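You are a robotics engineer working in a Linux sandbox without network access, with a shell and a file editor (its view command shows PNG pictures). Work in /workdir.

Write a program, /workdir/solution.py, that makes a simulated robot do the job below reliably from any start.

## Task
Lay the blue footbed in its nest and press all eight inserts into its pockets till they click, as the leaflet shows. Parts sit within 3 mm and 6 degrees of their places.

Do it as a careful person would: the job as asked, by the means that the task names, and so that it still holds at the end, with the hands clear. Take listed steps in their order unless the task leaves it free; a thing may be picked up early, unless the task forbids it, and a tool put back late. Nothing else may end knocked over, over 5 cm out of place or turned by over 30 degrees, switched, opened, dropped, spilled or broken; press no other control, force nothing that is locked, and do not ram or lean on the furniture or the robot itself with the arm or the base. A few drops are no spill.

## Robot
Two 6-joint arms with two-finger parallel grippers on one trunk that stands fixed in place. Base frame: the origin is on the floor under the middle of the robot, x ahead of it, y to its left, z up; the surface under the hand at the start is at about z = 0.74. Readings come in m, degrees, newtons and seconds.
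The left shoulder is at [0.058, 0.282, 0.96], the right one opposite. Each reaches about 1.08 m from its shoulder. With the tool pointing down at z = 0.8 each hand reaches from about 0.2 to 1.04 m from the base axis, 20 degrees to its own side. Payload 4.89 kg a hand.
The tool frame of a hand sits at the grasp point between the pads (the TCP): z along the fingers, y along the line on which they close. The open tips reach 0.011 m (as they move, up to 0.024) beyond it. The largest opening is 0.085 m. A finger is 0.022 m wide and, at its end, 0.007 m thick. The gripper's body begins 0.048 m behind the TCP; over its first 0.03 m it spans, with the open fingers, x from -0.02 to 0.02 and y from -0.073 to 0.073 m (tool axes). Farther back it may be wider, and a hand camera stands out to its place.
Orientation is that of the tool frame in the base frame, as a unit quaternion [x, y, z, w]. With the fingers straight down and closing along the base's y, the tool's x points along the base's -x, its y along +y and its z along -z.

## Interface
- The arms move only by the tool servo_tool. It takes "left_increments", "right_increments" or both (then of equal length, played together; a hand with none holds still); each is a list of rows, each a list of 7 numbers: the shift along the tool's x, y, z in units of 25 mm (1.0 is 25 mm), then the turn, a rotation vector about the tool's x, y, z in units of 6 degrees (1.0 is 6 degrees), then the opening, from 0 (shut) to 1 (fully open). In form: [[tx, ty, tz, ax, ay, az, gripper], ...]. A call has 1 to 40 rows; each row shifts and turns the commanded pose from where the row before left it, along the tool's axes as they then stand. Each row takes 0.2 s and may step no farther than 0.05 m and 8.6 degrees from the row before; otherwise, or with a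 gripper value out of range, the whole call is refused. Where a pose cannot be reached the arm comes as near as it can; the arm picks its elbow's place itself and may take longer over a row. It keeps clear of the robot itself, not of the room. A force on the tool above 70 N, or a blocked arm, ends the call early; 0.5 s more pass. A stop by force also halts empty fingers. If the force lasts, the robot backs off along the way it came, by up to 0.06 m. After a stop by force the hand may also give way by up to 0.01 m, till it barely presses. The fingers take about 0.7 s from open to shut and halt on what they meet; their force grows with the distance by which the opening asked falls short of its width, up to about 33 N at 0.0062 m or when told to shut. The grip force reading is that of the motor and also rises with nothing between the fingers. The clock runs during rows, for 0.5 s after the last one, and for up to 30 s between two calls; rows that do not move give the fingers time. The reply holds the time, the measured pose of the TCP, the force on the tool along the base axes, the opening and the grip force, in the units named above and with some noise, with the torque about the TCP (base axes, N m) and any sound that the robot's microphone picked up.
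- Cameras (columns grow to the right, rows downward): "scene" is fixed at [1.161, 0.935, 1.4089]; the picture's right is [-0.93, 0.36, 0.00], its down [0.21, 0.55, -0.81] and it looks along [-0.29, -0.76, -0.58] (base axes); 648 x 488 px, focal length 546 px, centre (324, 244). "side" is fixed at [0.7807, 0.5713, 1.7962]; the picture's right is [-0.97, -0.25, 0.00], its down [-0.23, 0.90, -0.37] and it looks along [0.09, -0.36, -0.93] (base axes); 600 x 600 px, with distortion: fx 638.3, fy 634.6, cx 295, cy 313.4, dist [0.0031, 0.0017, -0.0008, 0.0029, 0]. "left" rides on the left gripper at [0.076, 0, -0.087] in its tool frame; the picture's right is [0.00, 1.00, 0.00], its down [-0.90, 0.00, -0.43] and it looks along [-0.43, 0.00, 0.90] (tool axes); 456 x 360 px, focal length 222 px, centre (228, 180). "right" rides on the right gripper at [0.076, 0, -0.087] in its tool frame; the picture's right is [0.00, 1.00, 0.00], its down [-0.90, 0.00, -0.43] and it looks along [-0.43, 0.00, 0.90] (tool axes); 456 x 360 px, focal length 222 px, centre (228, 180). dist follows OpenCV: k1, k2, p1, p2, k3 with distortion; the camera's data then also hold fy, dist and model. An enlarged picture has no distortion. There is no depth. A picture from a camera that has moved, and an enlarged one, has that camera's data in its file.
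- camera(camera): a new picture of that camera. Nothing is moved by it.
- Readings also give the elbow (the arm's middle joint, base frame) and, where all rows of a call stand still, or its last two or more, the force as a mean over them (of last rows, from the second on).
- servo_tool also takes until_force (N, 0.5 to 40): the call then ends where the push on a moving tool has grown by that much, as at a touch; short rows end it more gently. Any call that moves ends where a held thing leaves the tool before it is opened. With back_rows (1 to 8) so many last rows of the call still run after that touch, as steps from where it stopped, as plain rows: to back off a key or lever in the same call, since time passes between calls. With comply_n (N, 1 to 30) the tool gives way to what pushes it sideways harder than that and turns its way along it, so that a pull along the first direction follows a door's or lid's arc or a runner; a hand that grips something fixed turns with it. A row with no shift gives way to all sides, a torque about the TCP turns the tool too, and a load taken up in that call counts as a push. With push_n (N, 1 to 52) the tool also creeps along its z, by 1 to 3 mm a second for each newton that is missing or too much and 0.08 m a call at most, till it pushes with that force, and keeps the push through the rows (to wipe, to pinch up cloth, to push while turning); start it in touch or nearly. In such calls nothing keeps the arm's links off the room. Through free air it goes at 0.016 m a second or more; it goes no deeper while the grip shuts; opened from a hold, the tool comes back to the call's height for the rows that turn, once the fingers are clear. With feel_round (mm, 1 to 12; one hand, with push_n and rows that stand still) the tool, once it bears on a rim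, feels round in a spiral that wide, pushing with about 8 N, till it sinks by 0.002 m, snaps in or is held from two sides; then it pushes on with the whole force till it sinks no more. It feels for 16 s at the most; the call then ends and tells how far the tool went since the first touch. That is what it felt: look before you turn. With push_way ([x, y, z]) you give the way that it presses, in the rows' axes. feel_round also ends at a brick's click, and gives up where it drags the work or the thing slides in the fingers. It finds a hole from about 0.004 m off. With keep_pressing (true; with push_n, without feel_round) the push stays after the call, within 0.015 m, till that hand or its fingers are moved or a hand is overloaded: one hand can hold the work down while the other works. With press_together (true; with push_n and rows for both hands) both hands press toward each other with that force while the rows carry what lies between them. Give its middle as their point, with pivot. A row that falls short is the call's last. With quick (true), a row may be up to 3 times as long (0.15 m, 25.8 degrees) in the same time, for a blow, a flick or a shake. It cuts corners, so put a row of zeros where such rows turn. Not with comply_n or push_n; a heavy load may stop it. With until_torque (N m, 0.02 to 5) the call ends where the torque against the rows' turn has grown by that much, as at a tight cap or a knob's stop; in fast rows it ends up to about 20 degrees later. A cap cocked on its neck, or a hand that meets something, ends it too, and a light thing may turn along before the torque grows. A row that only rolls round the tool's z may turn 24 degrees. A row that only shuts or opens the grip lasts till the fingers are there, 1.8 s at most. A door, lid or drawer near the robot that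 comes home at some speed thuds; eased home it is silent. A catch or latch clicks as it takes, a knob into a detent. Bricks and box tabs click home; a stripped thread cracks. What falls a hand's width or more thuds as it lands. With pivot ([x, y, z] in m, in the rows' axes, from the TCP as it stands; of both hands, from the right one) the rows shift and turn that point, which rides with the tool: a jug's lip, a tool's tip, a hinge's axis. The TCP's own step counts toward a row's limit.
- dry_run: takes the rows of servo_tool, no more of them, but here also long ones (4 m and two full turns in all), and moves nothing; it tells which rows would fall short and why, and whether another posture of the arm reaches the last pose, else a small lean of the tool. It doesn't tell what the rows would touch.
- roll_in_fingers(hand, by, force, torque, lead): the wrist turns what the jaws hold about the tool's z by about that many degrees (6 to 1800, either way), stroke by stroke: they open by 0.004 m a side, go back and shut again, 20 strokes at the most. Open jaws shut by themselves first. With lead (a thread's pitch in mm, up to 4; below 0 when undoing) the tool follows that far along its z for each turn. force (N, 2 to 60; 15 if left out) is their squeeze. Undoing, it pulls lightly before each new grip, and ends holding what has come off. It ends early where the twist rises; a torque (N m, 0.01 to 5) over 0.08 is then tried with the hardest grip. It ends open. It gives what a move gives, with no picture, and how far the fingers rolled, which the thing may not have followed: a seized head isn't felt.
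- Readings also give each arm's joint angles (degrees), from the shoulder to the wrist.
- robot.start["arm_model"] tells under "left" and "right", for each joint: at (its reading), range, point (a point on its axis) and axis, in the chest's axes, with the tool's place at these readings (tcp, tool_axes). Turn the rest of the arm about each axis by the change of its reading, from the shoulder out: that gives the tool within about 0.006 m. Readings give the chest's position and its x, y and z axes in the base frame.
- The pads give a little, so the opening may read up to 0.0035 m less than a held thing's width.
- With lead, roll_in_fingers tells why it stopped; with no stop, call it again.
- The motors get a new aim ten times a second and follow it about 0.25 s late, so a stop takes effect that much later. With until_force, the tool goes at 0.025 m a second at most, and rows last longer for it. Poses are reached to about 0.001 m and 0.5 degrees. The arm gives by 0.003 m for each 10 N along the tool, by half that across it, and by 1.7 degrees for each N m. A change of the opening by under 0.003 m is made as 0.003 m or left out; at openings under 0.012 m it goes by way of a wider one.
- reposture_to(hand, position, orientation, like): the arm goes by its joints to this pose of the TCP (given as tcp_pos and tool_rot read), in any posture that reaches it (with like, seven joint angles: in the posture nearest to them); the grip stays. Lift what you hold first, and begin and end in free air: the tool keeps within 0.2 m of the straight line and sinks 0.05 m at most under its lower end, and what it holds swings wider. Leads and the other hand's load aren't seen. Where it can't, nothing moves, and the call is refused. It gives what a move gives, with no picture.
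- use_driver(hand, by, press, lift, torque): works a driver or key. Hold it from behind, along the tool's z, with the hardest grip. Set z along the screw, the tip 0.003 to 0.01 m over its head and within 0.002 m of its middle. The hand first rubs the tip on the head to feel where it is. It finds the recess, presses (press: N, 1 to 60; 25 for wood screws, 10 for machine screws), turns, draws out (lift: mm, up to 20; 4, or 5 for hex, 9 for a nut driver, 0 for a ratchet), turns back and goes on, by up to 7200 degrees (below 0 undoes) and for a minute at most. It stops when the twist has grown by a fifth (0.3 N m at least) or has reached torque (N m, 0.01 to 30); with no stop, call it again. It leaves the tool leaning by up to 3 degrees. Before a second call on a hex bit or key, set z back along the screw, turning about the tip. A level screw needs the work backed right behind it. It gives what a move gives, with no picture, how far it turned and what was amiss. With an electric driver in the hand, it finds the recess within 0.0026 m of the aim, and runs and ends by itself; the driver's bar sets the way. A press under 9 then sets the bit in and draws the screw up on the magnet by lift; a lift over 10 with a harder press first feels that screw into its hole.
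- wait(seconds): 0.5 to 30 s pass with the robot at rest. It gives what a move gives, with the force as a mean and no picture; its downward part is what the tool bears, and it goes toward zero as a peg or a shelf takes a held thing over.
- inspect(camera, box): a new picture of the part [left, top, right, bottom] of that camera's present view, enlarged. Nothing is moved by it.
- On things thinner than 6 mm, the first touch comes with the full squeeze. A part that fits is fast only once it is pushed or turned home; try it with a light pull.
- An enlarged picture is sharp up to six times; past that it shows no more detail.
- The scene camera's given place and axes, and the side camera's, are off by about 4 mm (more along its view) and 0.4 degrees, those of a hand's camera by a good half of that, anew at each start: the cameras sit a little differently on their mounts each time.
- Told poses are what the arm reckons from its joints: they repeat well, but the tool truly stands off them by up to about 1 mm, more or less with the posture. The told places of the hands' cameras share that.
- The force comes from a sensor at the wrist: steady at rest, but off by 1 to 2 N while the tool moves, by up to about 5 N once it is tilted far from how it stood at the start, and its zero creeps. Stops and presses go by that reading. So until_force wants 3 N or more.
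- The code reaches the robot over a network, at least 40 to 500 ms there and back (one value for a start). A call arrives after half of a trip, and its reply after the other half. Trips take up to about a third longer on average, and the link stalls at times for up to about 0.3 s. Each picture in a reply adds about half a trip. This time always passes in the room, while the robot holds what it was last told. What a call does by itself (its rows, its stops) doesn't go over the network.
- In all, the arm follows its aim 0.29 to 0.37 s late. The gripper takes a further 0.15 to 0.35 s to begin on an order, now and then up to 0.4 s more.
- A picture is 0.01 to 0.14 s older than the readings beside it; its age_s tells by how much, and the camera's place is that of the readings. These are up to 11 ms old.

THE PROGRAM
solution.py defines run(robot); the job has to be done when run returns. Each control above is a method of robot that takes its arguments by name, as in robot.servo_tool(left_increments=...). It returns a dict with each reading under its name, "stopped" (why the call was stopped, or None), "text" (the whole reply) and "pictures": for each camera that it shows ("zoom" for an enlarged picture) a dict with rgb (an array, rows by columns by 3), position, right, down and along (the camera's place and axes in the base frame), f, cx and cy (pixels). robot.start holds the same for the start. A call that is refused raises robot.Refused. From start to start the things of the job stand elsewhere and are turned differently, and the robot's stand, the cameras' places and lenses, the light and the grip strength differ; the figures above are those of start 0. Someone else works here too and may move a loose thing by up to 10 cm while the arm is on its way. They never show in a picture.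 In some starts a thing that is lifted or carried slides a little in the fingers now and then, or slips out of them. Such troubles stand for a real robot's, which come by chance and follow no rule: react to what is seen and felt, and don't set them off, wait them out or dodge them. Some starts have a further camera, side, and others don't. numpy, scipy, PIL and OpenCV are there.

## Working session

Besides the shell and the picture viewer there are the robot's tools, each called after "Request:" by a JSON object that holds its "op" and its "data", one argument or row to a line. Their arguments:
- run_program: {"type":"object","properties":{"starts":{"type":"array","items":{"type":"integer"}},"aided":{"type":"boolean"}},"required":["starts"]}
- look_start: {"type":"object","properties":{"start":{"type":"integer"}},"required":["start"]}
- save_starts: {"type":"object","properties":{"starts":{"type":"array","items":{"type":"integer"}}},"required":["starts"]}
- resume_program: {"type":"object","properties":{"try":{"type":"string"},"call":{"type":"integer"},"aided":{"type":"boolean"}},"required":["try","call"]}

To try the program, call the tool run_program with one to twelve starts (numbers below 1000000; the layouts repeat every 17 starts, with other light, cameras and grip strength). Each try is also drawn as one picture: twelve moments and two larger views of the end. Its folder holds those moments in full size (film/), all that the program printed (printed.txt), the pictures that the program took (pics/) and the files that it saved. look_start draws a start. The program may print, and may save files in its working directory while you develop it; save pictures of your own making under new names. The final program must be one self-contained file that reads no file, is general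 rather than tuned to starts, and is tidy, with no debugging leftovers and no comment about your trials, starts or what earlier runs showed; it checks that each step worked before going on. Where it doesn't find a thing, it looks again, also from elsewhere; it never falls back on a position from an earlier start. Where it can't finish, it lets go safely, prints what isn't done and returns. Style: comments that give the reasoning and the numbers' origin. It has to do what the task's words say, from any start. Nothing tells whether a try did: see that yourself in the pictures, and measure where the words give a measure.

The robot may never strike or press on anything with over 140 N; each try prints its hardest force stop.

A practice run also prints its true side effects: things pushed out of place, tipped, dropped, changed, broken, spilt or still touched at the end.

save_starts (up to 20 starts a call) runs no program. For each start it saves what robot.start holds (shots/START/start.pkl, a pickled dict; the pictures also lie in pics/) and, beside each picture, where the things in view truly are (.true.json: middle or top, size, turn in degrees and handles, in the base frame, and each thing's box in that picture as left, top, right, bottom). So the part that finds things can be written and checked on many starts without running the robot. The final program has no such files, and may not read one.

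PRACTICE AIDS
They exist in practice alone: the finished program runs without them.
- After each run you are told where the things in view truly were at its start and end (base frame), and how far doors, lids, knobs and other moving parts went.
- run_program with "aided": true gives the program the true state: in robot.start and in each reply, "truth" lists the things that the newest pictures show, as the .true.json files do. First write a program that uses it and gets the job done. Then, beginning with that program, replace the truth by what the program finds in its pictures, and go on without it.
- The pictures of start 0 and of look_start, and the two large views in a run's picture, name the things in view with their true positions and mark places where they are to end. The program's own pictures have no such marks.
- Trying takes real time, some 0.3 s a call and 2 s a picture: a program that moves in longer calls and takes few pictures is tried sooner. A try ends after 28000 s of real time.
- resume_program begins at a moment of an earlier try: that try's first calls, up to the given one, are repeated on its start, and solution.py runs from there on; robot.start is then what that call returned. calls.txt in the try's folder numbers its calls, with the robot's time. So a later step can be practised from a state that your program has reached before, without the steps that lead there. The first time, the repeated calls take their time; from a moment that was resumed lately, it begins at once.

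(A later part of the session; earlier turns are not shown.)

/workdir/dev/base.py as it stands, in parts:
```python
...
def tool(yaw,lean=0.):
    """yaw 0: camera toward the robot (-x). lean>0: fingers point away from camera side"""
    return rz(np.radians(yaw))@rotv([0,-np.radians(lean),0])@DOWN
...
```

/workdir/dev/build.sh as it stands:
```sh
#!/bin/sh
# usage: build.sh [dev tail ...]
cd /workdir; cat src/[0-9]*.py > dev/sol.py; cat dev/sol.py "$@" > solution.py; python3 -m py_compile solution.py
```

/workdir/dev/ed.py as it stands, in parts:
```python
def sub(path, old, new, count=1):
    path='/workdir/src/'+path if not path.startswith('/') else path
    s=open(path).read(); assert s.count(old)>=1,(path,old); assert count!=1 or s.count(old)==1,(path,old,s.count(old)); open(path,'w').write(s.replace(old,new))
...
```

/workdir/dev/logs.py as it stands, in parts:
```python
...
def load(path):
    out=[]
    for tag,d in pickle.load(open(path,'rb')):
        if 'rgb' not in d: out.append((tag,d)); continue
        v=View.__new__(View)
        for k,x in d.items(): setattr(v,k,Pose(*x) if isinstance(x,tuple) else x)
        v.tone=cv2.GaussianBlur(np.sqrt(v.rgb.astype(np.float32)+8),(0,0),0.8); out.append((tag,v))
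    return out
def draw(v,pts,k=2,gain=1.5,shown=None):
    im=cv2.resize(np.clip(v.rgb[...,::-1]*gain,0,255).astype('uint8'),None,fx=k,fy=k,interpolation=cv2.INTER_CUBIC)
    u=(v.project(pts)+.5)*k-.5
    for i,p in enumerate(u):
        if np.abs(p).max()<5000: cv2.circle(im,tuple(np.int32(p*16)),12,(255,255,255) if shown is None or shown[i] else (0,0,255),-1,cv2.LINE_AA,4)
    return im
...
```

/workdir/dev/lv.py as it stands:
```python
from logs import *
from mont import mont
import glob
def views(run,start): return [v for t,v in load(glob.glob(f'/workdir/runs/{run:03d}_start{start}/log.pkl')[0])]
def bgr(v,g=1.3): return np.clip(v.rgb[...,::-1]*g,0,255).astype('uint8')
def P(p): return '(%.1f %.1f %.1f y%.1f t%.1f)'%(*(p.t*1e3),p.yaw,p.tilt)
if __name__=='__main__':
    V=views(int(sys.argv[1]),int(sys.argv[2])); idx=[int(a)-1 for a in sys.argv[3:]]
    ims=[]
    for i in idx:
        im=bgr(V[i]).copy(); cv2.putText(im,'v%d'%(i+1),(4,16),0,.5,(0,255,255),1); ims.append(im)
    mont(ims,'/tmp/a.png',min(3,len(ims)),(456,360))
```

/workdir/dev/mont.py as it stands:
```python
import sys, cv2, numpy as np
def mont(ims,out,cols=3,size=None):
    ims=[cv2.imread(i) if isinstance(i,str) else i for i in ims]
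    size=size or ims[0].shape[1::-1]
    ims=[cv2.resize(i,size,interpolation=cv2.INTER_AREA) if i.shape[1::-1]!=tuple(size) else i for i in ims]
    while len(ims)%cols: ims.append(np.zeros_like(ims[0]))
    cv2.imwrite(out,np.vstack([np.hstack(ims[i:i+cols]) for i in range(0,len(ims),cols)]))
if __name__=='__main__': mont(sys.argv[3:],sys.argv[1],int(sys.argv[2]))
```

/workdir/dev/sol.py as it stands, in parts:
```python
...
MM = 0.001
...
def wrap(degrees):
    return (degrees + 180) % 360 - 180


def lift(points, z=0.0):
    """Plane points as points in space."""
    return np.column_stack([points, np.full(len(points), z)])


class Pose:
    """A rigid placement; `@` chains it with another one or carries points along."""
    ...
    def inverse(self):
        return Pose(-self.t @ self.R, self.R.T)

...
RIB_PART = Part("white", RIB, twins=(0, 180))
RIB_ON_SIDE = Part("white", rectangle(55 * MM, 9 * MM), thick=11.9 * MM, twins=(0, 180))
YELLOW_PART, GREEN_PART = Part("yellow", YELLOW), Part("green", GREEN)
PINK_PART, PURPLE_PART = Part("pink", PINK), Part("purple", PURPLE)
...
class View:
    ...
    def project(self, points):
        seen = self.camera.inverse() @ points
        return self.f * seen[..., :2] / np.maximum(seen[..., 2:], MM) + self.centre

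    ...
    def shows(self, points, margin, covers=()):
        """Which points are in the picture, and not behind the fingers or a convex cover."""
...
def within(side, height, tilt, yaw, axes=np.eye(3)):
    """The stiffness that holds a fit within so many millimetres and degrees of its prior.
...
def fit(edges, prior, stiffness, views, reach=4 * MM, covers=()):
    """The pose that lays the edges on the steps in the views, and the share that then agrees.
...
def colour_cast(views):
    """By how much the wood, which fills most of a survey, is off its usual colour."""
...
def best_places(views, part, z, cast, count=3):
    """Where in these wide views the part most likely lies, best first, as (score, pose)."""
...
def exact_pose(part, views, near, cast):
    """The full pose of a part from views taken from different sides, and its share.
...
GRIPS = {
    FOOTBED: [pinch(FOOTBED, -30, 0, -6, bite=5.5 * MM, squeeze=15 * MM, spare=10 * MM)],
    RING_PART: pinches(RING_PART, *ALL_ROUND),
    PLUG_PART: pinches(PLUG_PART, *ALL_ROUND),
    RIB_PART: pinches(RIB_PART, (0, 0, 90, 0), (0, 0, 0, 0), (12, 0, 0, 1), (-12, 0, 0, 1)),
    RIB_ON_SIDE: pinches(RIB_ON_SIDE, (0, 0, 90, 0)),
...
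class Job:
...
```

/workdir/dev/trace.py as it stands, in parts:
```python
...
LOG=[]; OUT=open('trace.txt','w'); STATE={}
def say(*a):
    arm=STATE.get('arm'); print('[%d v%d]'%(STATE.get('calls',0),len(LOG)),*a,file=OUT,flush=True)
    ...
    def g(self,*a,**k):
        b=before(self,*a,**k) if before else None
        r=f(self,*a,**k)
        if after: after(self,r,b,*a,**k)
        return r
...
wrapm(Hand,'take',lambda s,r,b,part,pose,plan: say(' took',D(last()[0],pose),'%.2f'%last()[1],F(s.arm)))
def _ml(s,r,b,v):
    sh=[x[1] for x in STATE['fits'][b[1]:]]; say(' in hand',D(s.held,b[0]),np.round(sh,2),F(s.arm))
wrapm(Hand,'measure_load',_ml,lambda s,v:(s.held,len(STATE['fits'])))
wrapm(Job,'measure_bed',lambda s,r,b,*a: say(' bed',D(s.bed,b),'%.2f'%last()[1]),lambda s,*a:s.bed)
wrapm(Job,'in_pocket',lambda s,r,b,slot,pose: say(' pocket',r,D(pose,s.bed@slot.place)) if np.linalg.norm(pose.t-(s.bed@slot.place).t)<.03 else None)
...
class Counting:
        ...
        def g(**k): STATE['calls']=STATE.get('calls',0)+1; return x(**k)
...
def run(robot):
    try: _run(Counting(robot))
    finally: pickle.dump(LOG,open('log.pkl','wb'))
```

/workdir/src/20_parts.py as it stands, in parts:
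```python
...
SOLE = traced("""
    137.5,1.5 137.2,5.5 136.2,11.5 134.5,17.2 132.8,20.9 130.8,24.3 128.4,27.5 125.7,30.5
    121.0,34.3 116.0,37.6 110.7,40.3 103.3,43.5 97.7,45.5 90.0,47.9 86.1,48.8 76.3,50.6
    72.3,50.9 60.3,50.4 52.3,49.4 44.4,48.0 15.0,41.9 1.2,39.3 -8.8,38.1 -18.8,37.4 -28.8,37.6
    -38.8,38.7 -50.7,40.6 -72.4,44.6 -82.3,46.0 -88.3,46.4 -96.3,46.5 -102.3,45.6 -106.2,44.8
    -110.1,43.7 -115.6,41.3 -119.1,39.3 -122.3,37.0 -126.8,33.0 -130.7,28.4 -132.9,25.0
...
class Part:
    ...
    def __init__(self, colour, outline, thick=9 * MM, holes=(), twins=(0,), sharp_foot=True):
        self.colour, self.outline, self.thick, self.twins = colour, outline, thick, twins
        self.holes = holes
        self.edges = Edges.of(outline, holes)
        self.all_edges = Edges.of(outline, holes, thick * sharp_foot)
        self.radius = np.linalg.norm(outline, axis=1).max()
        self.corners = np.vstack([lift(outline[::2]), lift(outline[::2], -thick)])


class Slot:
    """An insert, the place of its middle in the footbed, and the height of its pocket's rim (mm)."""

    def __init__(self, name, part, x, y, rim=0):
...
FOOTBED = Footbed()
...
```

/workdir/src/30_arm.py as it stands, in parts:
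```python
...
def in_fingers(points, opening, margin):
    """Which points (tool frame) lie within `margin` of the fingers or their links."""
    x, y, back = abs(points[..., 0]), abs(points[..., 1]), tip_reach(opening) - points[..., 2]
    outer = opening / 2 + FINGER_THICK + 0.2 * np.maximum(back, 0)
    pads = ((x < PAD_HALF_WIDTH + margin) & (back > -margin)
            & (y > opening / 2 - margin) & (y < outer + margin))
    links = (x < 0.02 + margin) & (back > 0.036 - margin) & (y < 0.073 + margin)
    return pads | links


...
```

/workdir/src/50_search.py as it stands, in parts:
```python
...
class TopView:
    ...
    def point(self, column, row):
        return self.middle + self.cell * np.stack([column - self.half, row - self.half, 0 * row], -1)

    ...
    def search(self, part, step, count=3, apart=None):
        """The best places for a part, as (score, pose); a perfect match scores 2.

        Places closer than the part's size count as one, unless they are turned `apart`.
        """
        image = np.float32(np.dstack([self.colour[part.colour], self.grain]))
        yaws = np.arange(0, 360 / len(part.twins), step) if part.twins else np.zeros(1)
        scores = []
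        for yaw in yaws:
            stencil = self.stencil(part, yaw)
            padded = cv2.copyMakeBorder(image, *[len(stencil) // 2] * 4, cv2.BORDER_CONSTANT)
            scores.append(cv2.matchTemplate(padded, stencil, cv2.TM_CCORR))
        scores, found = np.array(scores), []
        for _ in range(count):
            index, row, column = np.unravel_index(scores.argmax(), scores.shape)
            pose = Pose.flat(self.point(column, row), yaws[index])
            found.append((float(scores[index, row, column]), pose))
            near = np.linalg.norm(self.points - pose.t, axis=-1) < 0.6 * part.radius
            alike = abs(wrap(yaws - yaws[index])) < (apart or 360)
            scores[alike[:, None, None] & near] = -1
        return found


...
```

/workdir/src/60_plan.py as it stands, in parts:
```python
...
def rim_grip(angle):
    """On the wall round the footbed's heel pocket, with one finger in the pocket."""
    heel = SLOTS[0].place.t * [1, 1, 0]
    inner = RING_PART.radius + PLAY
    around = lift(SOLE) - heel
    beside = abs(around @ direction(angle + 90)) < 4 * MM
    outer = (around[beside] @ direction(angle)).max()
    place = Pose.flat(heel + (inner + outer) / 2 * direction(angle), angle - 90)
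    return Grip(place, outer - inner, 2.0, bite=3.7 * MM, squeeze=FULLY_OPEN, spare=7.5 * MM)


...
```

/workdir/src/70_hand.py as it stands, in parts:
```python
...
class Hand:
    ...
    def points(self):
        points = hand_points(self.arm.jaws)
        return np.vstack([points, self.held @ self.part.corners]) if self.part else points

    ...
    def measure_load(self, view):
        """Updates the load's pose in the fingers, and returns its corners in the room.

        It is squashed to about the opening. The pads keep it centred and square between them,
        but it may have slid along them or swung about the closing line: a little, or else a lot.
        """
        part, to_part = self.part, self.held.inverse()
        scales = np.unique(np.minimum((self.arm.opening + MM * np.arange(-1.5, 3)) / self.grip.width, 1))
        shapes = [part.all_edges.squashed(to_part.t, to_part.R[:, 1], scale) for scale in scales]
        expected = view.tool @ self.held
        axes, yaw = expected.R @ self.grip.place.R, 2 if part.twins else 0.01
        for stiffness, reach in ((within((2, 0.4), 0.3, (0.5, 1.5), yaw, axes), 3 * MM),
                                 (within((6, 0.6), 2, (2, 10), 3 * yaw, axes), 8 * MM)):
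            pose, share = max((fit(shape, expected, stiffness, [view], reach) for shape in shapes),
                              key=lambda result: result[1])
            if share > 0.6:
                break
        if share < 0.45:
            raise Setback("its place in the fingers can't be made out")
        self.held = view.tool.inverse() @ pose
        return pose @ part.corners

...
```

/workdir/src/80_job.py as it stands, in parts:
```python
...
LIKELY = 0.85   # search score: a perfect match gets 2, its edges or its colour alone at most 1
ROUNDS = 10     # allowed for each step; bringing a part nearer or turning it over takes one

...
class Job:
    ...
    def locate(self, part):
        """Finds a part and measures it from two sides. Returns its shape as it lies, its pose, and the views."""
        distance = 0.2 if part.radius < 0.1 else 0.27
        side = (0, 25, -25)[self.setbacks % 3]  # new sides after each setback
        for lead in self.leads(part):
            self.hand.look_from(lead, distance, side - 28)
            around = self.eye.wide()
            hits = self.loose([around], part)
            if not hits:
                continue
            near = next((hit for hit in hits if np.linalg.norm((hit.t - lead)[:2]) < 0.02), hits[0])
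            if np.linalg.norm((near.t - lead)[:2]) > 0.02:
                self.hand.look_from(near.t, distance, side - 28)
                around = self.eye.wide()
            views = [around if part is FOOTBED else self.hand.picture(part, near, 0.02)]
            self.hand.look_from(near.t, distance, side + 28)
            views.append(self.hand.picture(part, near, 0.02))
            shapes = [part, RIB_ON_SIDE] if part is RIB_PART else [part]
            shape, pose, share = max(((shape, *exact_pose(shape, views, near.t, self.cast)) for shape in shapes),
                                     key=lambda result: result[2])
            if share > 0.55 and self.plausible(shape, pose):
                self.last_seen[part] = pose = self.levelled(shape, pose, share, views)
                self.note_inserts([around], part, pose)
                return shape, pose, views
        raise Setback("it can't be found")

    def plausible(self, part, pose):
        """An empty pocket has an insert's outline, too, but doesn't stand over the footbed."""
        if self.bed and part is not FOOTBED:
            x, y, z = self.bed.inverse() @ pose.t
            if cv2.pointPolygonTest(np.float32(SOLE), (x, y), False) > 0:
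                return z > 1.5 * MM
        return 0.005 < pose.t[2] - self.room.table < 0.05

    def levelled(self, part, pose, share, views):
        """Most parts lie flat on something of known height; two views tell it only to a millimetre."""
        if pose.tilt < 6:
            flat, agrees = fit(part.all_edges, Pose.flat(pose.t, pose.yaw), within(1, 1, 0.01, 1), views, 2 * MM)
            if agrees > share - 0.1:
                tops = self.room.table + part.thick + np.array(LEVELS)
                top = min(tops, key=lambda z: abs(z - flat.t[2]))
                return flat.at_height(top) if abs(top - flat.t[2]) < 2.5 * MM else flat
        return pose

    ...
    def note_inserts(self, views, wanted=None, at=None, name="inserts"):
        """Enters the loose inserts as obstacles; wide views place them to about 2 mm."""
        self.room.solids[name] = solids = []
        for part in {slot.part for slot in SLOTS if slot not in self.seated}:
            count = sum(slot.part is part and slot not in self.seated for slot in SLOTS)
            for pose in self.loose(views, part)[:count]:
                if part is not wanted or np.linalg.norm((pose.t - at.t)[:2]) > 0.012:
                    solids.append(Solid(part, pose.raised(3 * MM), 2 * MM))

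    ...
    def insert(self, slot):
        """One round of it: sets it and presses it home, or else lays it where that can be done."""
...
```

View /tmp/a.png

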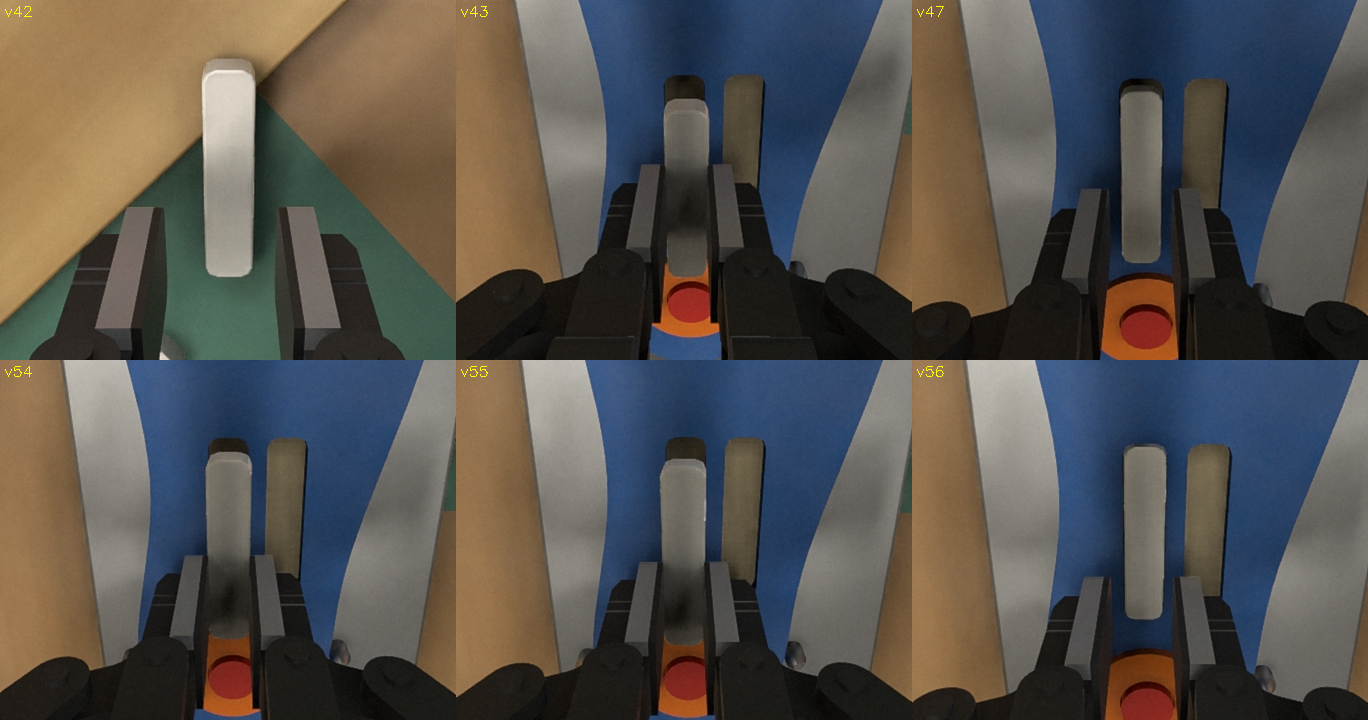

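```bash
cd /workdir/dev && cat > t_rib.py <<'E'
from lv import *
V=views(14,15)
v=V[42]; 
# held as expected: pose at take
seen,share=exact_pose(RIB_PART,V[39:41],np.array([.6208,.1878,.754]),np.zeros(2))
print(P(seen),share)
s2,sh=fit(RIB_PART.all_edges,seen,within(3,.2,.2,3),[V[41]],3*MM); print(P(s2),sh)
grip=GRIPS[RIB_PART][1]
best=min(((abs(wrap((s2@grip.hold(y,0)).yaw+91.1)),y) for y in (0,180)))
hold=grip.hold(best[1],0); print(P(s2@hold))
held=hold.inverse()
ims=[]
for vi in (42,43):
  v=V[vi]
  exp=v.tool@held
  for dx in (0,1.5,3):
    p=Pose(exp.t+dx*MM*v.tool.R[:,0],exp.R)
    e=RIB_PART.all_edges
    pts=p@e.points
    print(dx,fit(e,p,within(.05,.05,.05,.05),[v],.6*MM)[1])
    im=draw(v,pts,3,1.8,v.shows(pts,.6*MM)); ims.append(im[240:900,520:850])
cv2.imwrite('/tmp/a.png',np.hstack(ims[:4]))
E
python3 t_rib.py
```

```text
(620.9 187.8 753.9 y88.9 t14.6) 0.9623503824614199
(620.8 187.8 753.9 y89.0 t14.6) 0.8970203156057487
(617.3 191.4 773.3 y-91.0 t14.6)
0 0.6666003797878424
1.5 0.5448826181357177
3 0.7316931553020122
0 0.6623380216273381
1.5 0.5468422138495935
3 0.7487988761517799
```

View /tmp/a.png

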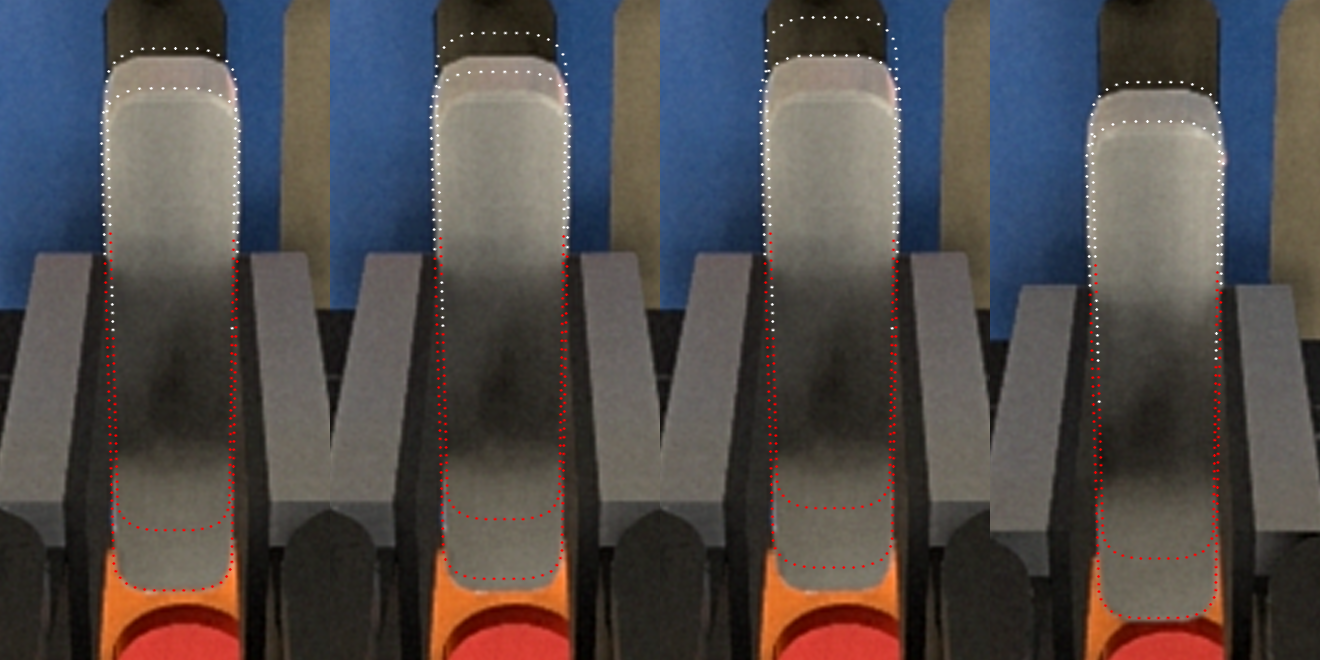

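```bash
cd /workdir/dev && cat > t_ob.py <<'E'
from lv import *
V=views(14,6)
cast=colour_cast(V[2:5]); print(cast)
ims=[]
for vi in (31,36,41):
  v=V[vi]; im=cv2.resize(bgr(v),None,fx=1.3,fy=1.3)
  for part in (RIB_PART,YELLOW_PART,GREEN_PART,PINK_PART,PURPLE_PART):
    hits=best_places([v],part,.754,cast,4)
    print(vi,part.colour,[('%.2f'%s,P(p)) for s,p in hits if s>.7])
    for s,p in hits:
      if s>.85: cv2.polylines(im,[np.int32(v.project(p@lift(part.outline))*1.3)],True,(0,255,255))
  ims.append(im)
cv2.imwrite('/tmp/a.png',np.hstack(ims))
E
python3 t_ob.py; grep room ../runs/014_start6/trace.txt
```

```text
[-0.    0.02]
31 white [('1.61', '(614.3 123.0 754.0 y18.0 t0.0)'), ('0.85', '(597.7 118.6 754.0 y18.0 t0.0)'), ('0.85', '(631.0 127.4 754.0 y18.0 t0.0)')]
31 yellow []
31 green []
31 pink []
31 purple []
36 white [('1.64', '(612.7 121.7 754.0 y18.0 t0.0)'), ('0.89', '(628.9 127.1 754.0 y18.0 t0.0)'), ('0.86', '(596.6 116.3 754.0 y18.0 t0.0)')]
36 yellow []
36 green []
36 pink []
36 purple []
41 white [('1.58', '(615.5 123.4 754.0 y18.0 t0.0)'), ('0.84', '(599.2 119.1 754.0 y18.0 t0.0)'), ('0.83', '(631.8 127.8 754.0 y18.0 t0.0)')]
41 yellow []
41 green []
41 pink []
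41 purple []
[9 v5]  room {'leaflet': ['(1029.4 43.9 741.8 y-135.1 t62.0)'], 'cloth': ['(623.9 -221.7 800.0 y0.0 t0.0)'], 'board': ['(729.3 -37.2 748.0 y45.1 t0.0)']} 223
[20 v9]  room {'leaflet': ['(1032.1 42.1 742.2 y-135.1 t62.0)'], 'cloth': ['(626.3 -223.6 799.8 y0.0 t0.0)'], 'board': ['(731.4 -38.2 747.8 y45.1 t0.0)']} 222
```

View /tmp/a.png

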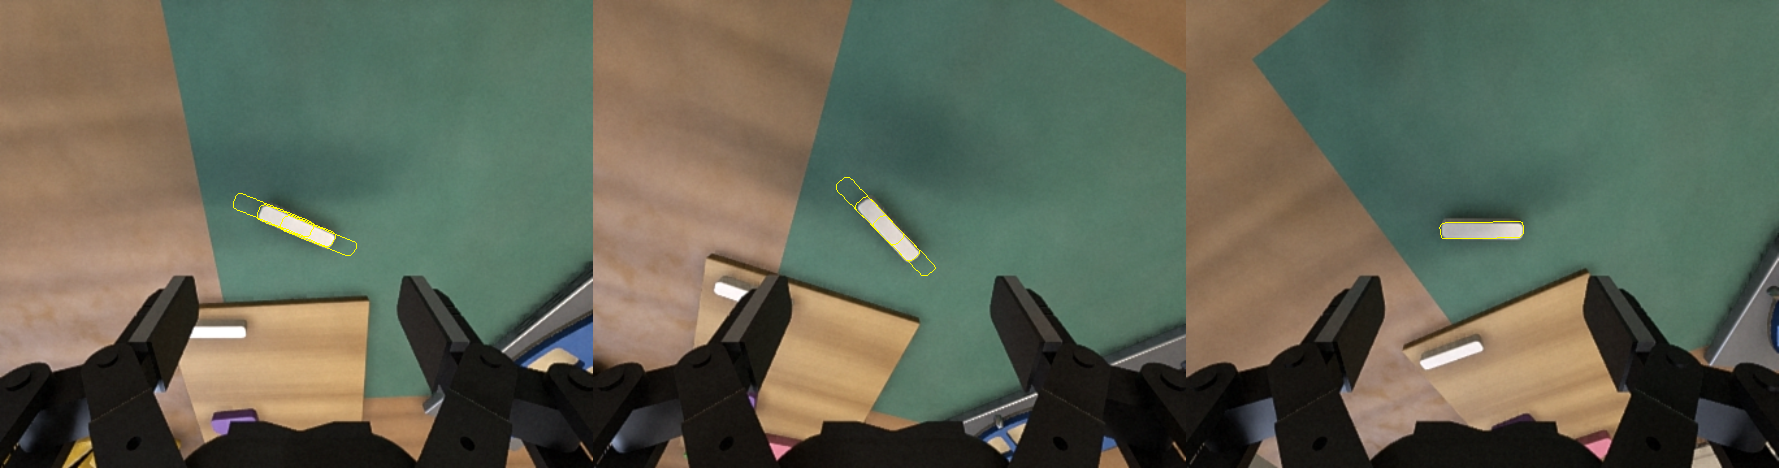

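```bash
cd /workdir && sed -n '/green ball/,/pink toe/p' runs/014_start15/trace.txt | cut -c1-170; sed -n '/heel ring/,/heel plug/p' runs/014_start7/trace.txt | cut -c1-170;  sed -n '/yellow ball/,/green ball/p' runs/014_start3/trace.txt | cut -c1-170
```

```text
[231 v69] == press in the green ball cushion t 456.9
[236 v72]  exact green (791.0 -23.3 756.6 y-16.4 t13.5) 0.85
[236 v72]  not level
[236 v72]  plan 6 ('cost 7.6 w 53.8 bite 4.5', 'take', '(794.0 -25.7 772.5 y-106.8 t12.4)', 'goal', '(896.7 264.7 768.8 y-134.3 t0.0)')
[240 v73]   feel 4 False d(-0.13 -0.65 -0.11 | -0.0 0.1 -0.2) F[-0.5, 0.7, 0.3] op 64.5 gf 0.0
[241 v73]   jaws 48.8 F[0.2, 0.6, 2.6] op 53.2 gf 8.8 d(-0.03 -0.65 0.29 | -0.2 0.1 -0.2)
[242 v73]  took d(0.03 -0.93 -0.09 | -0.0 0.0 1.0) 0.82 F[-0.3, 1.2, -0.1] op 53.2 gf 9.0
[244 v74]  in hand d(-0.08 0.07 0.01 | 0.0 -0.9 -0.2) [0.8  0.91 0.84 0.83] F[-0.4, 0.9, -0.4] op 53.2 gf 8.5
[244 v74]  bed d(0.37 -0.08 -0.00 | -0.0 0.0 -0.0) 0.91
[246 v74]   feel 3.0 True d(0.53 -0.66 5.12 | -0.1 0.2 -0.2) F[-0.1, 1.1, 1.0] op 54.0 gf 10.4
[246 v74]   lowered short 5.12 pre [-0.17 -0.56 -0.58] goal (897.1 264.6 766.8 y-134.3 t0.0)
[248 v75]  in hand d(-0.06 0.02 -0.01 | 0.0 -0.4 -0.0) [0.81 0.92 0.92] F[-0.8, 1.1, -0.2] op 54.0 gf 10.6
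[248 v75]  bed d(0.13 0.13 -0.00 | -0.0 0.0 0.0) 0.91
[250 v75]   feel 3.0 True d(0.36 -0.73 3.55 | 0.1 -0.2 -0.1) F[-0.5, 1.3, -0.4] op 54.0 gf 10.9
[250 v75]   lowered short 3.55 pre [ 0.36 -0.53 -0.45] goal (896.7 265.3 766.9 y-134.3 t0.0)
[252 v76]  in hand d(-0.01 -0.08 0.00 | 0.0 -0.3 0.0) [0.82 0.93 0.94] F[-0.6, 1.1, -0.5] op 54.0 gf 11.0
[252 v76]  bed d(0.14 -0.55 -0.00 | 0.0 0.0 0.1) 0.90
[254 v76]   feel 3.0 True d(0.83 -0.77 4.90 | -0.2 -0.4 -0.2) F[-0.7, 1.0, 1.3] op 54.0 gf 10.7
[254 v76]   lowered short 4.90 pre [ 0.33 -0.87 -0.1 ] goal (898.0 263.7 766.9 y-134.2 t0.0)
[256 v77]  in hand d(0.02 0.07 0.01 | 0.0 0.0 0.0) [0.82 0.89 0.87] F[-0.6, 0.9, -0.2] op 54.0 gf 11.1
[256 v77]  bed d(0.03 0.07 -0.00 | 0.0 0.0 -0.0) 0.90
[258 v77]   feel 3.0 True d(0.55 0.12 4.30 | -0.1 0.1 -0.2) F[-1.2, 1.3, 0.1] op 54.0 gf 10.7
[258 v77]   lowered short 4.30 pre [ 0.05  0.22 -0.5 ] goal (897.5 264.3 766.9 y-134.2 t0.0)
[259 v77]   jaws 58.8 F[-0.5, 0.8, -0.1] op 59.1 gf 0.0 d(0.45 0.12 0.02 | -0.1 0.1 -0.2)
[261 v78]  bed d(0.04 -0.33 -0.00 | 0.0 -0.0 0.2) 0.87
[261 v78]  pocket True d(-0.35 0.18 1.75 | 0.2 -0.8 0.4)
[264 v78]    text: heard: snap
[264 v78]   feel 18 True d(1.21 -0.69 11.90 | -0.0 -0.1 -0.0) F[-0.9, 1.0, 1.2] op 0.0 gf 14.3
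[265 v78] == press in the pink toe cushion t 512.3
[57 v19] == press in the heel ring t 154.8
[61 v21]   astray d(1.13 -0.91 -0.58 | -0.1 -0.0 -0.1)
[62 v22]  exact orange (629.7 74.0 757.7 y0.0 t0.7) 0.83
[62 v22]  levelled d(0.02 -0.00 -0.96 | -0.3 -0.7 0.0) 0.83
[62 v22]  plan 144 ('cost 2.6 w 40.8 bite 4.5', 'take', '(629.7 74.0 775.1 y150.0 t0.0)', 'goal', '(767.7 344.8 768.8 y25.0 t0.0)')
[66 v23]   feel 4 False d(-0.27 0.23 0.32 | -0.0 -0.1 0.2) F[0.8, 0.1, -0.9] op 50.7 gf 0.1
[67 v23]   jaws 35.8 F[0.6, 0.2, -0.7] op 37.7 gf 5.6 d(-0.27 0.23 0.52 | -0.0 -0.1 0.2)
[68 v23]  took d(0.09 -0.10 0.02 | -0.0 -0.0 -0.0) 0.90 F[0.3, 0.2, -1.5] op 37.2 gf 5.6
[70 v24]  in hand d(-0.18 0.19 -0.01 | 0.0 -0.2 -0.0) [0.45 0.5  0.59 0.76 0.89] F[0.3, -0.3, -1.0] op 37.2 gf 5.4
[70 v24]  bed d(-0.11 0.39 0.00 | 0.0 0.0 0.0) 0.81
[72 v24]   feel 3.0 True d(-0.36 0.32 3.03 | 0.1 -0.0 0.1) F[0.2, -0.2, -0.7] op 38.5 gf 10.3
[72 v24]   lowered short 3.03 pre [-0.26  0.22  0.33] goal (767.5 345.2 766.3 y25.0 t0.0)
[74 v25]  in hand d(-0.37 0.02 -0.03 | 0.0 0.6 0.0) [0.46 0.54 0.6  0.74 0.84] F[0.3, 0.2, -1.4] op 38.5 gf 10.0
[74 v25]  bed d(-0.15 -0.15 0.00 | 0.0 0.0 0.0) 0.77
[76 v25]   feel 3.0 True d(0.08 0.44 3.06 | 0.2 0.1 0.0) F[0.3, -0.3, -0.3] op 38.5 gf 10.5
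[76 v25]   lowered short 3.06 pre [-0.82  0.54  0.06] goal (766.6 345.0 766.3 y25.1 t0.0)
[78 v26]  in hand d(0.02 0.01 -0.02 | 0.0 0.4 0.0) [0.49 0.57 0.62 0.76 0.86] F[-0.1, 0.3, -1.1] op 38.5 gf 10.4
[78 v26]  bed d(0.08 0.07 0.00 | 0.0 0.0 0.0) 0.83
[80 v26]   feel 3.0 True d(-0.47 0.61 2.99 | 0.1 -0.2 0.0) F[0.5, -0.1, -1.3] op 38.5 gf 10.1
[80 v26]   lowered short 3.00 pre [-0.47  0.71 -0.01] goal (768.1 344.9 766.3 y25.1 t0.0)
[82 v27]  in hand d(0.07 -0.01 -0.02 | 0.0 0.3 0.0) [0.49 0.57 0.63 0.75 0.83] F[0.3, 0.1, -1.2] op 38.5 gf 9.6
[82 v27]  bed d(-0.15 0.24 0.00 | 0.0 0.0 -0.0) 0.85
[84 v27]   feel 3.0 True d(-0.21 -0.21 2.42 | 0.1 0.1 0.0) F[1.0, -0.5, -1.3] op 38.5 gf 10.4
[84 v27]   lowered short 2.41 pre [-0.31  0.09  0.02] goal (767.2 345.2 766.3 y25.1 t0.0)
[85 v27]   jaws 45.8 F[0.2, 0.0, -0.6] op 46.3 gf 0.0 d(-0.31 0.09 0.42 | -0.0 0.0 0.0)
[87 v28]  bed d(-0.17 0.33 0.00 | 0.0 0.0 0.0) 0.89
[87 v28]  pocket True d(-0.49 -1.08 4.47 | 10.0 0.3 59.8)
[90 v28]    text: heard: snap
[90 v28]   feel 18 True d(-0.23 0.58 12.00 | 0.1 0.1 0.0) F[0.1, -0.1, -0.1] op 24.4 gf 0.1
[91 v28] == press in the heel plug t 227.6
[149 v45] == press in the yellow ball cushion t 290.2
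[154 v48]  exact yellow (849.3 43.4 756.3 y59.1 t16.6) 0.66
[154 v48]  not level
[154 v48]  plan 6 ('cost 3.8 w 40.2 bite 4.5', 'take', '(853.1 47.1 773.9 y-120.9 t16.6)', 'goal', '(906.5 257.8 768.8 y116.2 t0.0)')
[158 v49]   feel 4 False d(0.50 0.44 -0.75 | 0.0 -0.2 0.2) F[0.2, 0.5, 0.7] op 50.0 gf 0.1
[159 v49]   jaws 35.2 F[0.1, 0.2, 1.0] op 39.6 gf 15.1 d(0.60 0.34 0.05 | -0.1 -0.2 0.2)
[160 v49]  took d(1.18 0.09 -0.06 | -0.0 0.0 -0.1) 0.80 F[-0.4, 0.9, 0.2] op 39.6 gf 15.9
[162 v50]  in hand d(0.14 -0.29 0.01 | -0.0 -1.0 -0.4) [0.63 0.83 0.75 0.76] F[-0.2, -0.4, 0.0] op 39.6 gf 15.7
[162 v50]  bed d(-0.26 0.58 0.00 | -0.0 0.0 -0.1) 0.94
[164 v50]   feel 3.0 True d(0.56 -0.06 3.53 | 0.2 -0.2 0.1) F[-0.2, 0.1, 0.3] op 40.3 gf 20.7
[164 v50]   lowered short 3.53 pre [0.26 0.14 0.63] goal (906.3 258.4 766.3 y116.1 t0.0)
[166 v51]  in hand d(-0.11 -0.10 -0.00 | -0.0 -0.7 0.2) [0.64 0.78 0.89] F[-0.2, 0.5, 0.1] op 40.3 gf 20.5
[166 v51]  bed d(0.25 0.14 -0.00 | -0.0 -0.0 -0.1) 0.94
[168 v51]   feel 3.0 True d(0.09 -0.23 2.77 | 0.2 0.1 -0.1) F[-0.2, 0.8, -0.3] op 40.3 gf 20.6
[168 v51]   lowered short 2.77 pre [ 0.19 -0.33  0.37] goal (907.0 257.9 766.3 y116.0 t0.0)
[170 v52]  in hand d(-0.07 -0.06 -0.01 | -0.0 -0.4 0.1) [0.64 0.8  0.91] F[-0.1, 0.2, -0.7] op 40.3 gf 20.3
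[170 v52]  bed d(0.27 0.05 0.00 | 0.0 0.0 -0.0) 0.93
[172 v52]   feel 3.0 False d(0.08 -0.26 0.20 | -0.0 0.2 -0.0) F[-0.1, 0.2, 0.3] op 40.3 gf 20.4
[172 v52]   lowered short 0.20 pre [-0.42 -0.66  0.2 ] goal (906.6 259.2 766.4 y116.0 t0.0)
[173 v52]   jaws 45.2 F[0.0, -0.1, 0.6] op 45.5 gf 0.0 d(0.08 -0.26 0.20 | -0.0 0.2 -0.0)
[175 v53]  bed d(-0.12 0.18 0.00 | 0.0 0.0 -0.0) 0.94
[175 v53]  pocket True d(0.17 -0.24 2.47 | -0.2 0.4 0.1)
[178 v53]    text: heard: snap
[178 v53]   feel 18 True d(1.02 -0.59 12.00 | 0.1 0.1 -0.0) F[-1.2, 0.1, 2.3] op 0.0 gf 30.5
[179 v53] == press in the green ball cushion t 337.8
```

```bash
cd /workdir/dev && cat > /tmp/e.py <<'E'
import sys; sys.path.insert(0,'/workdir/dev')
from ed import *
sub('30_arm.py','''    links = (x < 0.02 + margin) & (back > 0.036 - margin) & (y < 0.073 + margin)
    return pads | links
''','''    links = ((x < 0.02 + margin) & (back > 0.036 - margin) & (y < 0.073 + margin)
             & ((y > min(opening / 2, 0.01) - margin) | (points[..., 2] < margin - 0.048)))
    return pads | links
''')
sub('50_search.py','''        Places closer than the part's size count as one, unless they are turned `apart`.
''','''        A place within the outline of a better one doesn't count, unless it is turned `apart`.
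''')
sub('50_search.py','''            near = np.linalg.norm(self.points - pose.t, axis=-1) < 0.6 * part.radius
            alike = abs(wrap(yaws - yaws[index])) < (apart or 360)
            scores[alike[:, None, None] & near] = -1
''','''            outline = (pose @ lift(part.outline) - self.middle)[:, :2] / self.cell + self.half
            covered = cv2.fillPoly(np.zeros(self.valid.shape, np.uint8), [np.int32(outline.round())], 1)
            alike = abs(wrap(yaws - yaws[index])) < (apart or 360)
            scores[alike[:, None, None] & (covered > 0)] = -1
''')
sub('60_plan.py','bite=3.7 * MM','bite=4.7 * MM')
sub('70_hand.py','''        for stiffness, reach in ((within((2, 0.4), 0.3, (0.5, 1.5), yaw, axes), 3 * MM),
                                 (within((6, 0.6), 2, (2, 10), 3 * yaw, axes), 8 * MM)):
            pose, share = max((fit(shape, expected, stiffness, [view], reach) for shape in shapes),
                              key=lambda result: result[1])
''','''        # A search that is longer than the side wall looks may take its foot for the top edge.
        for stiffness, reaches in ((within((2, 0.4), 0.3, (0.5, 1.5), yaw, axes), (1.2, 3)),
                                   (within((6, 0.6), 2, (2, 10), 3 * yaw, axes), (8,))):
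            pose, share = max((fit(shape, expected, stiffness, [view], reach * MM)
                               for shape in shapes for reach in reaches), key=lambda result: result[1])
''')
sub('80_job.py','ROUNDS = 10 ','ROUNDS = 14 ')
sub('80_job.py','''        if pose.tilt < 6:
''','''        if pose.tilt < (2 if part is FOOTBED else 6):
''')
sub('80_job.py','''                if part is not wanted or np.linalg.norm((pose.t - at.t)[:2]) > 0.012:
''','''                if not wanted or not wanted.covers(at.inverse() @ pose.t):
''')
sub('80_job.py','self.note_inserts([around], part, pose)','self.note_inserts([around], shape, pose)')
sub('80_job.py','''            x, y, z = self.bed.inverse() @ pose.t
            if cv2.pointPolygonTest(np.float32(SOLE), (x, y), False) > 0:
                return z > 1.5 * MM
''','''            point = self.bed.inverse() @ pose.t
            if FOOTBED.covers(point):
                return point[2] > 1.5 * MM
''')
sub('20_parts.py','''        self.corners = np.vstack([lift(outline[::2]), lift(outline[::2], -thick)])
''','''        self.corners = np.vstack([lift(outline[::2]), lift(outline[::2], -thick)])

    def covers(self, point):
        """Whether a point of its own frame lies within the outline, give or take 3 mm."""
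        return cv2.pointPolygonTest(np.float32(self.outline), (point[0], point[1]), True) > -3 * MM
''')
sub('/workdir/dev/trace.py','''def _ml(s,r,b,v):
''','''ML=[]
def _ml(s,r,b,v):
    ML.append(dict(v=len(LOG),part=[k for k,x in globals().items() if x is s.part][0],grip=((s.grip.place.t,s.grip.place.R),s.grip.width),before=(b[0].t,b[0].R),after=(s.held.t,s.held.R)))
''')
sub('/workdir/dev/trace.py',"pickle.dump(LOG,open('log.pkl','wb'))","pickle.dump(LOG,open('log.pkl','wb')); pickle.dump(ML,open('ml.pkl','wb'))")
E
python3 /tmp/e.py && ./build.sh dev/trace.py && python3 t_rib.py && python3 t_ob.py | grep white; grep -n "exact white" ../runs/012_start8/trace.txt ../runs/012_start16/trace.txt
```

```text
(620.9 187.8 753.9 y88.9 t14.6) 0.9623503824614199
(620.9 187.6 753.9 y89.0 t14.6) 0.9215244381888918
(617.3 191.2 773.3 y-91.0 t14.6)
0 0.6949153164754561
1.5 0.4678041915245206
3 0.6124294855449942
0 0.6061726503265663
1.5 0.45913764087066866
3 0.6134785710492572
31 white [('1.61', '(614.3 123.0 754.0 y18.0 t0.0)')]
36 white [('1.64', '(612.7 121.7 754.0 y18.0 t0.0)')]
41 white [('1.58', '(615.5 123.4 754.0 y18.0 t0.0)'), ('0.73', '(611.2 128.9 754.0 y36.0 t0.0)')]
../runs/012_start8/trace.txt:73:[144 v48]  exact white (767.2 82.1 749.1 y112.3 t23.1) 0.50
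../runs/012_start8/trace.txt:74:[144 v48]  exact white (766.3 82.1 750.4 y112.2 t3.5) 0.74
../runs/012_start8/trace.txt:83:[160 v52]  exact white (760.1 159.9 748.7 y114.5 t3.4) 0.79
../runs/012_start8/trace.txt:84:[160 v52]  exact white (758.6 159.2 749.9 y114.6 t7.8) 0.56
../runs/012_start8/trace.txt:98:[184 v59]  exact white (627.7 160.3 748.1 y119.8 t4.5) 0.79
../runs/012_start8/trace.txt:99:[184 v59]  exact white (628.7 161.0 749.4 y119.9 t8.6) 0.60
../runs/012_start16/trace.txt:55:[110 v36]  exact white (737.6 97.0 751.7 y140.6 t5.2) 0.56
../runs/012_start16/trace.txt:56:[110 v36]  exact white (736.6 95.8 751.7 y139.9 t2.7) 0.75
../runs/012_start16/trace.txt:65:[126 v40]  exact white (761.3 120.6 748.5 y139.6 t2.0) 0.90
../runs/012_start16/trace.txt:66:[126 v40]  exact white (760.1 119.7 749.0 y139.5 t5.8) 0.56
../runs/012_start16/trace.txt:81:[150 v47]  exact white (616.6 33.9 755.8 y155.9 t16.1) 0.75
../runs/012_start16/trace.txt:82:[150 v47]  exact white (614.2 34.8 760.7 y155.8 t14.1) 0.58
```

```bash
cd /workdir/dev && cat > t_side.py <<'E'
from lv import *
ims=[]
for st,idx in ((8,(47,48,49,52)),(16,(35,36,37,40))):
  V=views(12,st)
  for i in idx:
    im=bgr(V[i-1],1.2); h,w=im.shape[:2]; ims.append(cv2.resize(im[h//2-130:h//2+130,w//2-130:w//2+130],(460,460),interpolation=cv2.INTER_CUBIC))
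cv2.imwrite('/tmp/a.png',np.vstack([np.hstack(ims[:4]),np.hstack(ims[4:])]))
E
python3 t_side.py; python3 - <<'E'
import json,glob
for s in range(17):
    for f in glob.glob(f'/workdir/shots/{s}/pics/000_scene.true.json'):
        print(s,[(t['name'][:6],t.get('tilt')) for t in json.load(open(f))['things'] if t.get('tilt')])
E
```

```text
0 []
1 [('arch r', 12)]
2 [('arch r', 13), ('green ', 11)]
3 [('arch r', 19), ('yellow', 16)]
4 [('arch r', 20), ('heel p', 35)]
5 [('arch r', 14), ('green ', 12)]
6 [('green ', 17)]
7 []
8 [('arch r', 90)]
9 [('arch r', 16)]
10 [('pink t', 18)]
11 [('pink t', 17)]
12 [('arch r', 11), ('yellow', 13)]
13 [('arch r', 14)]
14 [('heel r', 13), ('arch r', 17)]
15 [('arch r', 15), ('green ', 13), ('pink t', 15)]
16 [('arch r', 90), ('arch r', 15)]
```

View /tmp/a.png

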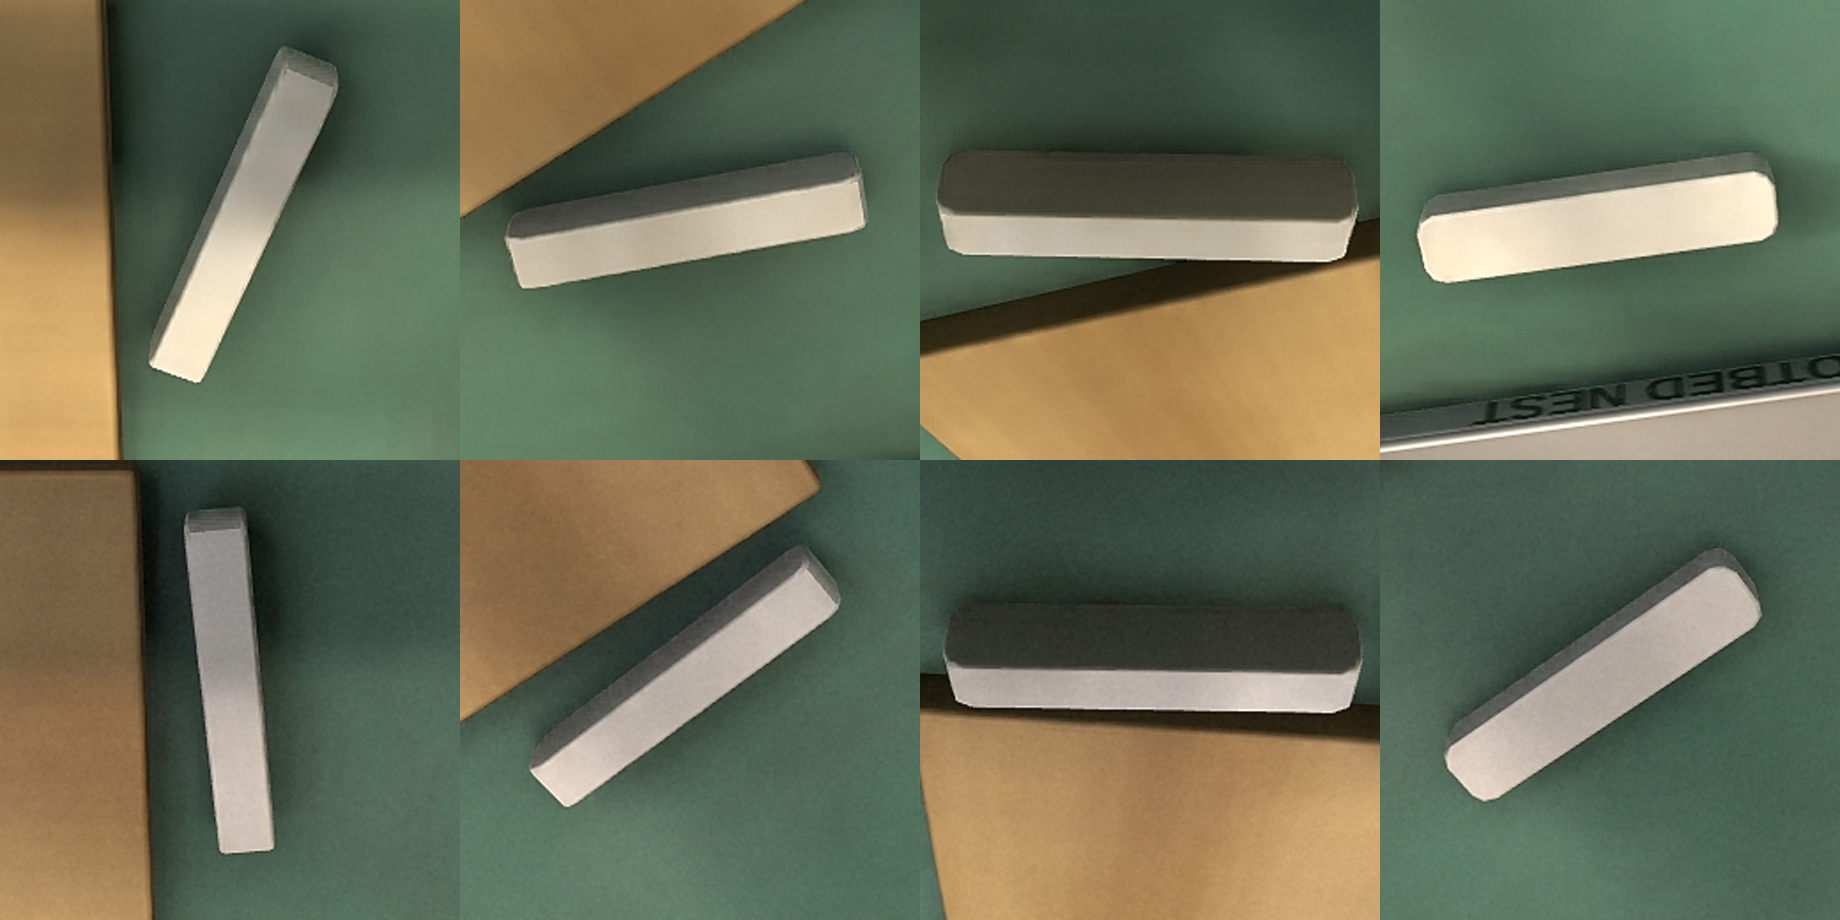

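```bash
cd /workdir/dev && cat > flip.py <<'E'

_jp=Job.plan
def jp(s,part,pose,grips,goals):
    r=_jp(s,part,pose,grips,goals)
    if part is RIB_ON_SIDE and r and r.goal.tilt>30:
        sg=np.sign(r.goal.R[2,1])
        r=_jp(s,part,pose,grips,[g for g in goals if np.sign(g[1].R[2,1])!=sg]); say('flipped',r)
    return r
Job.plan=jp
_wd=Job.withdraw
def wd(s):
    t=s.robot.camera(camera='left').get('truth')
    t=t['things'] if isinstance(t,dict) else t
    print([(x['name'],x.get('tilt'),x['centre']) for x in t if 'rib' in x['name']])
    _wd(s)
Job.withdraw=wd
E
./build.sh dev/trace.py dev/flip.py
```

```text
(no output)
```

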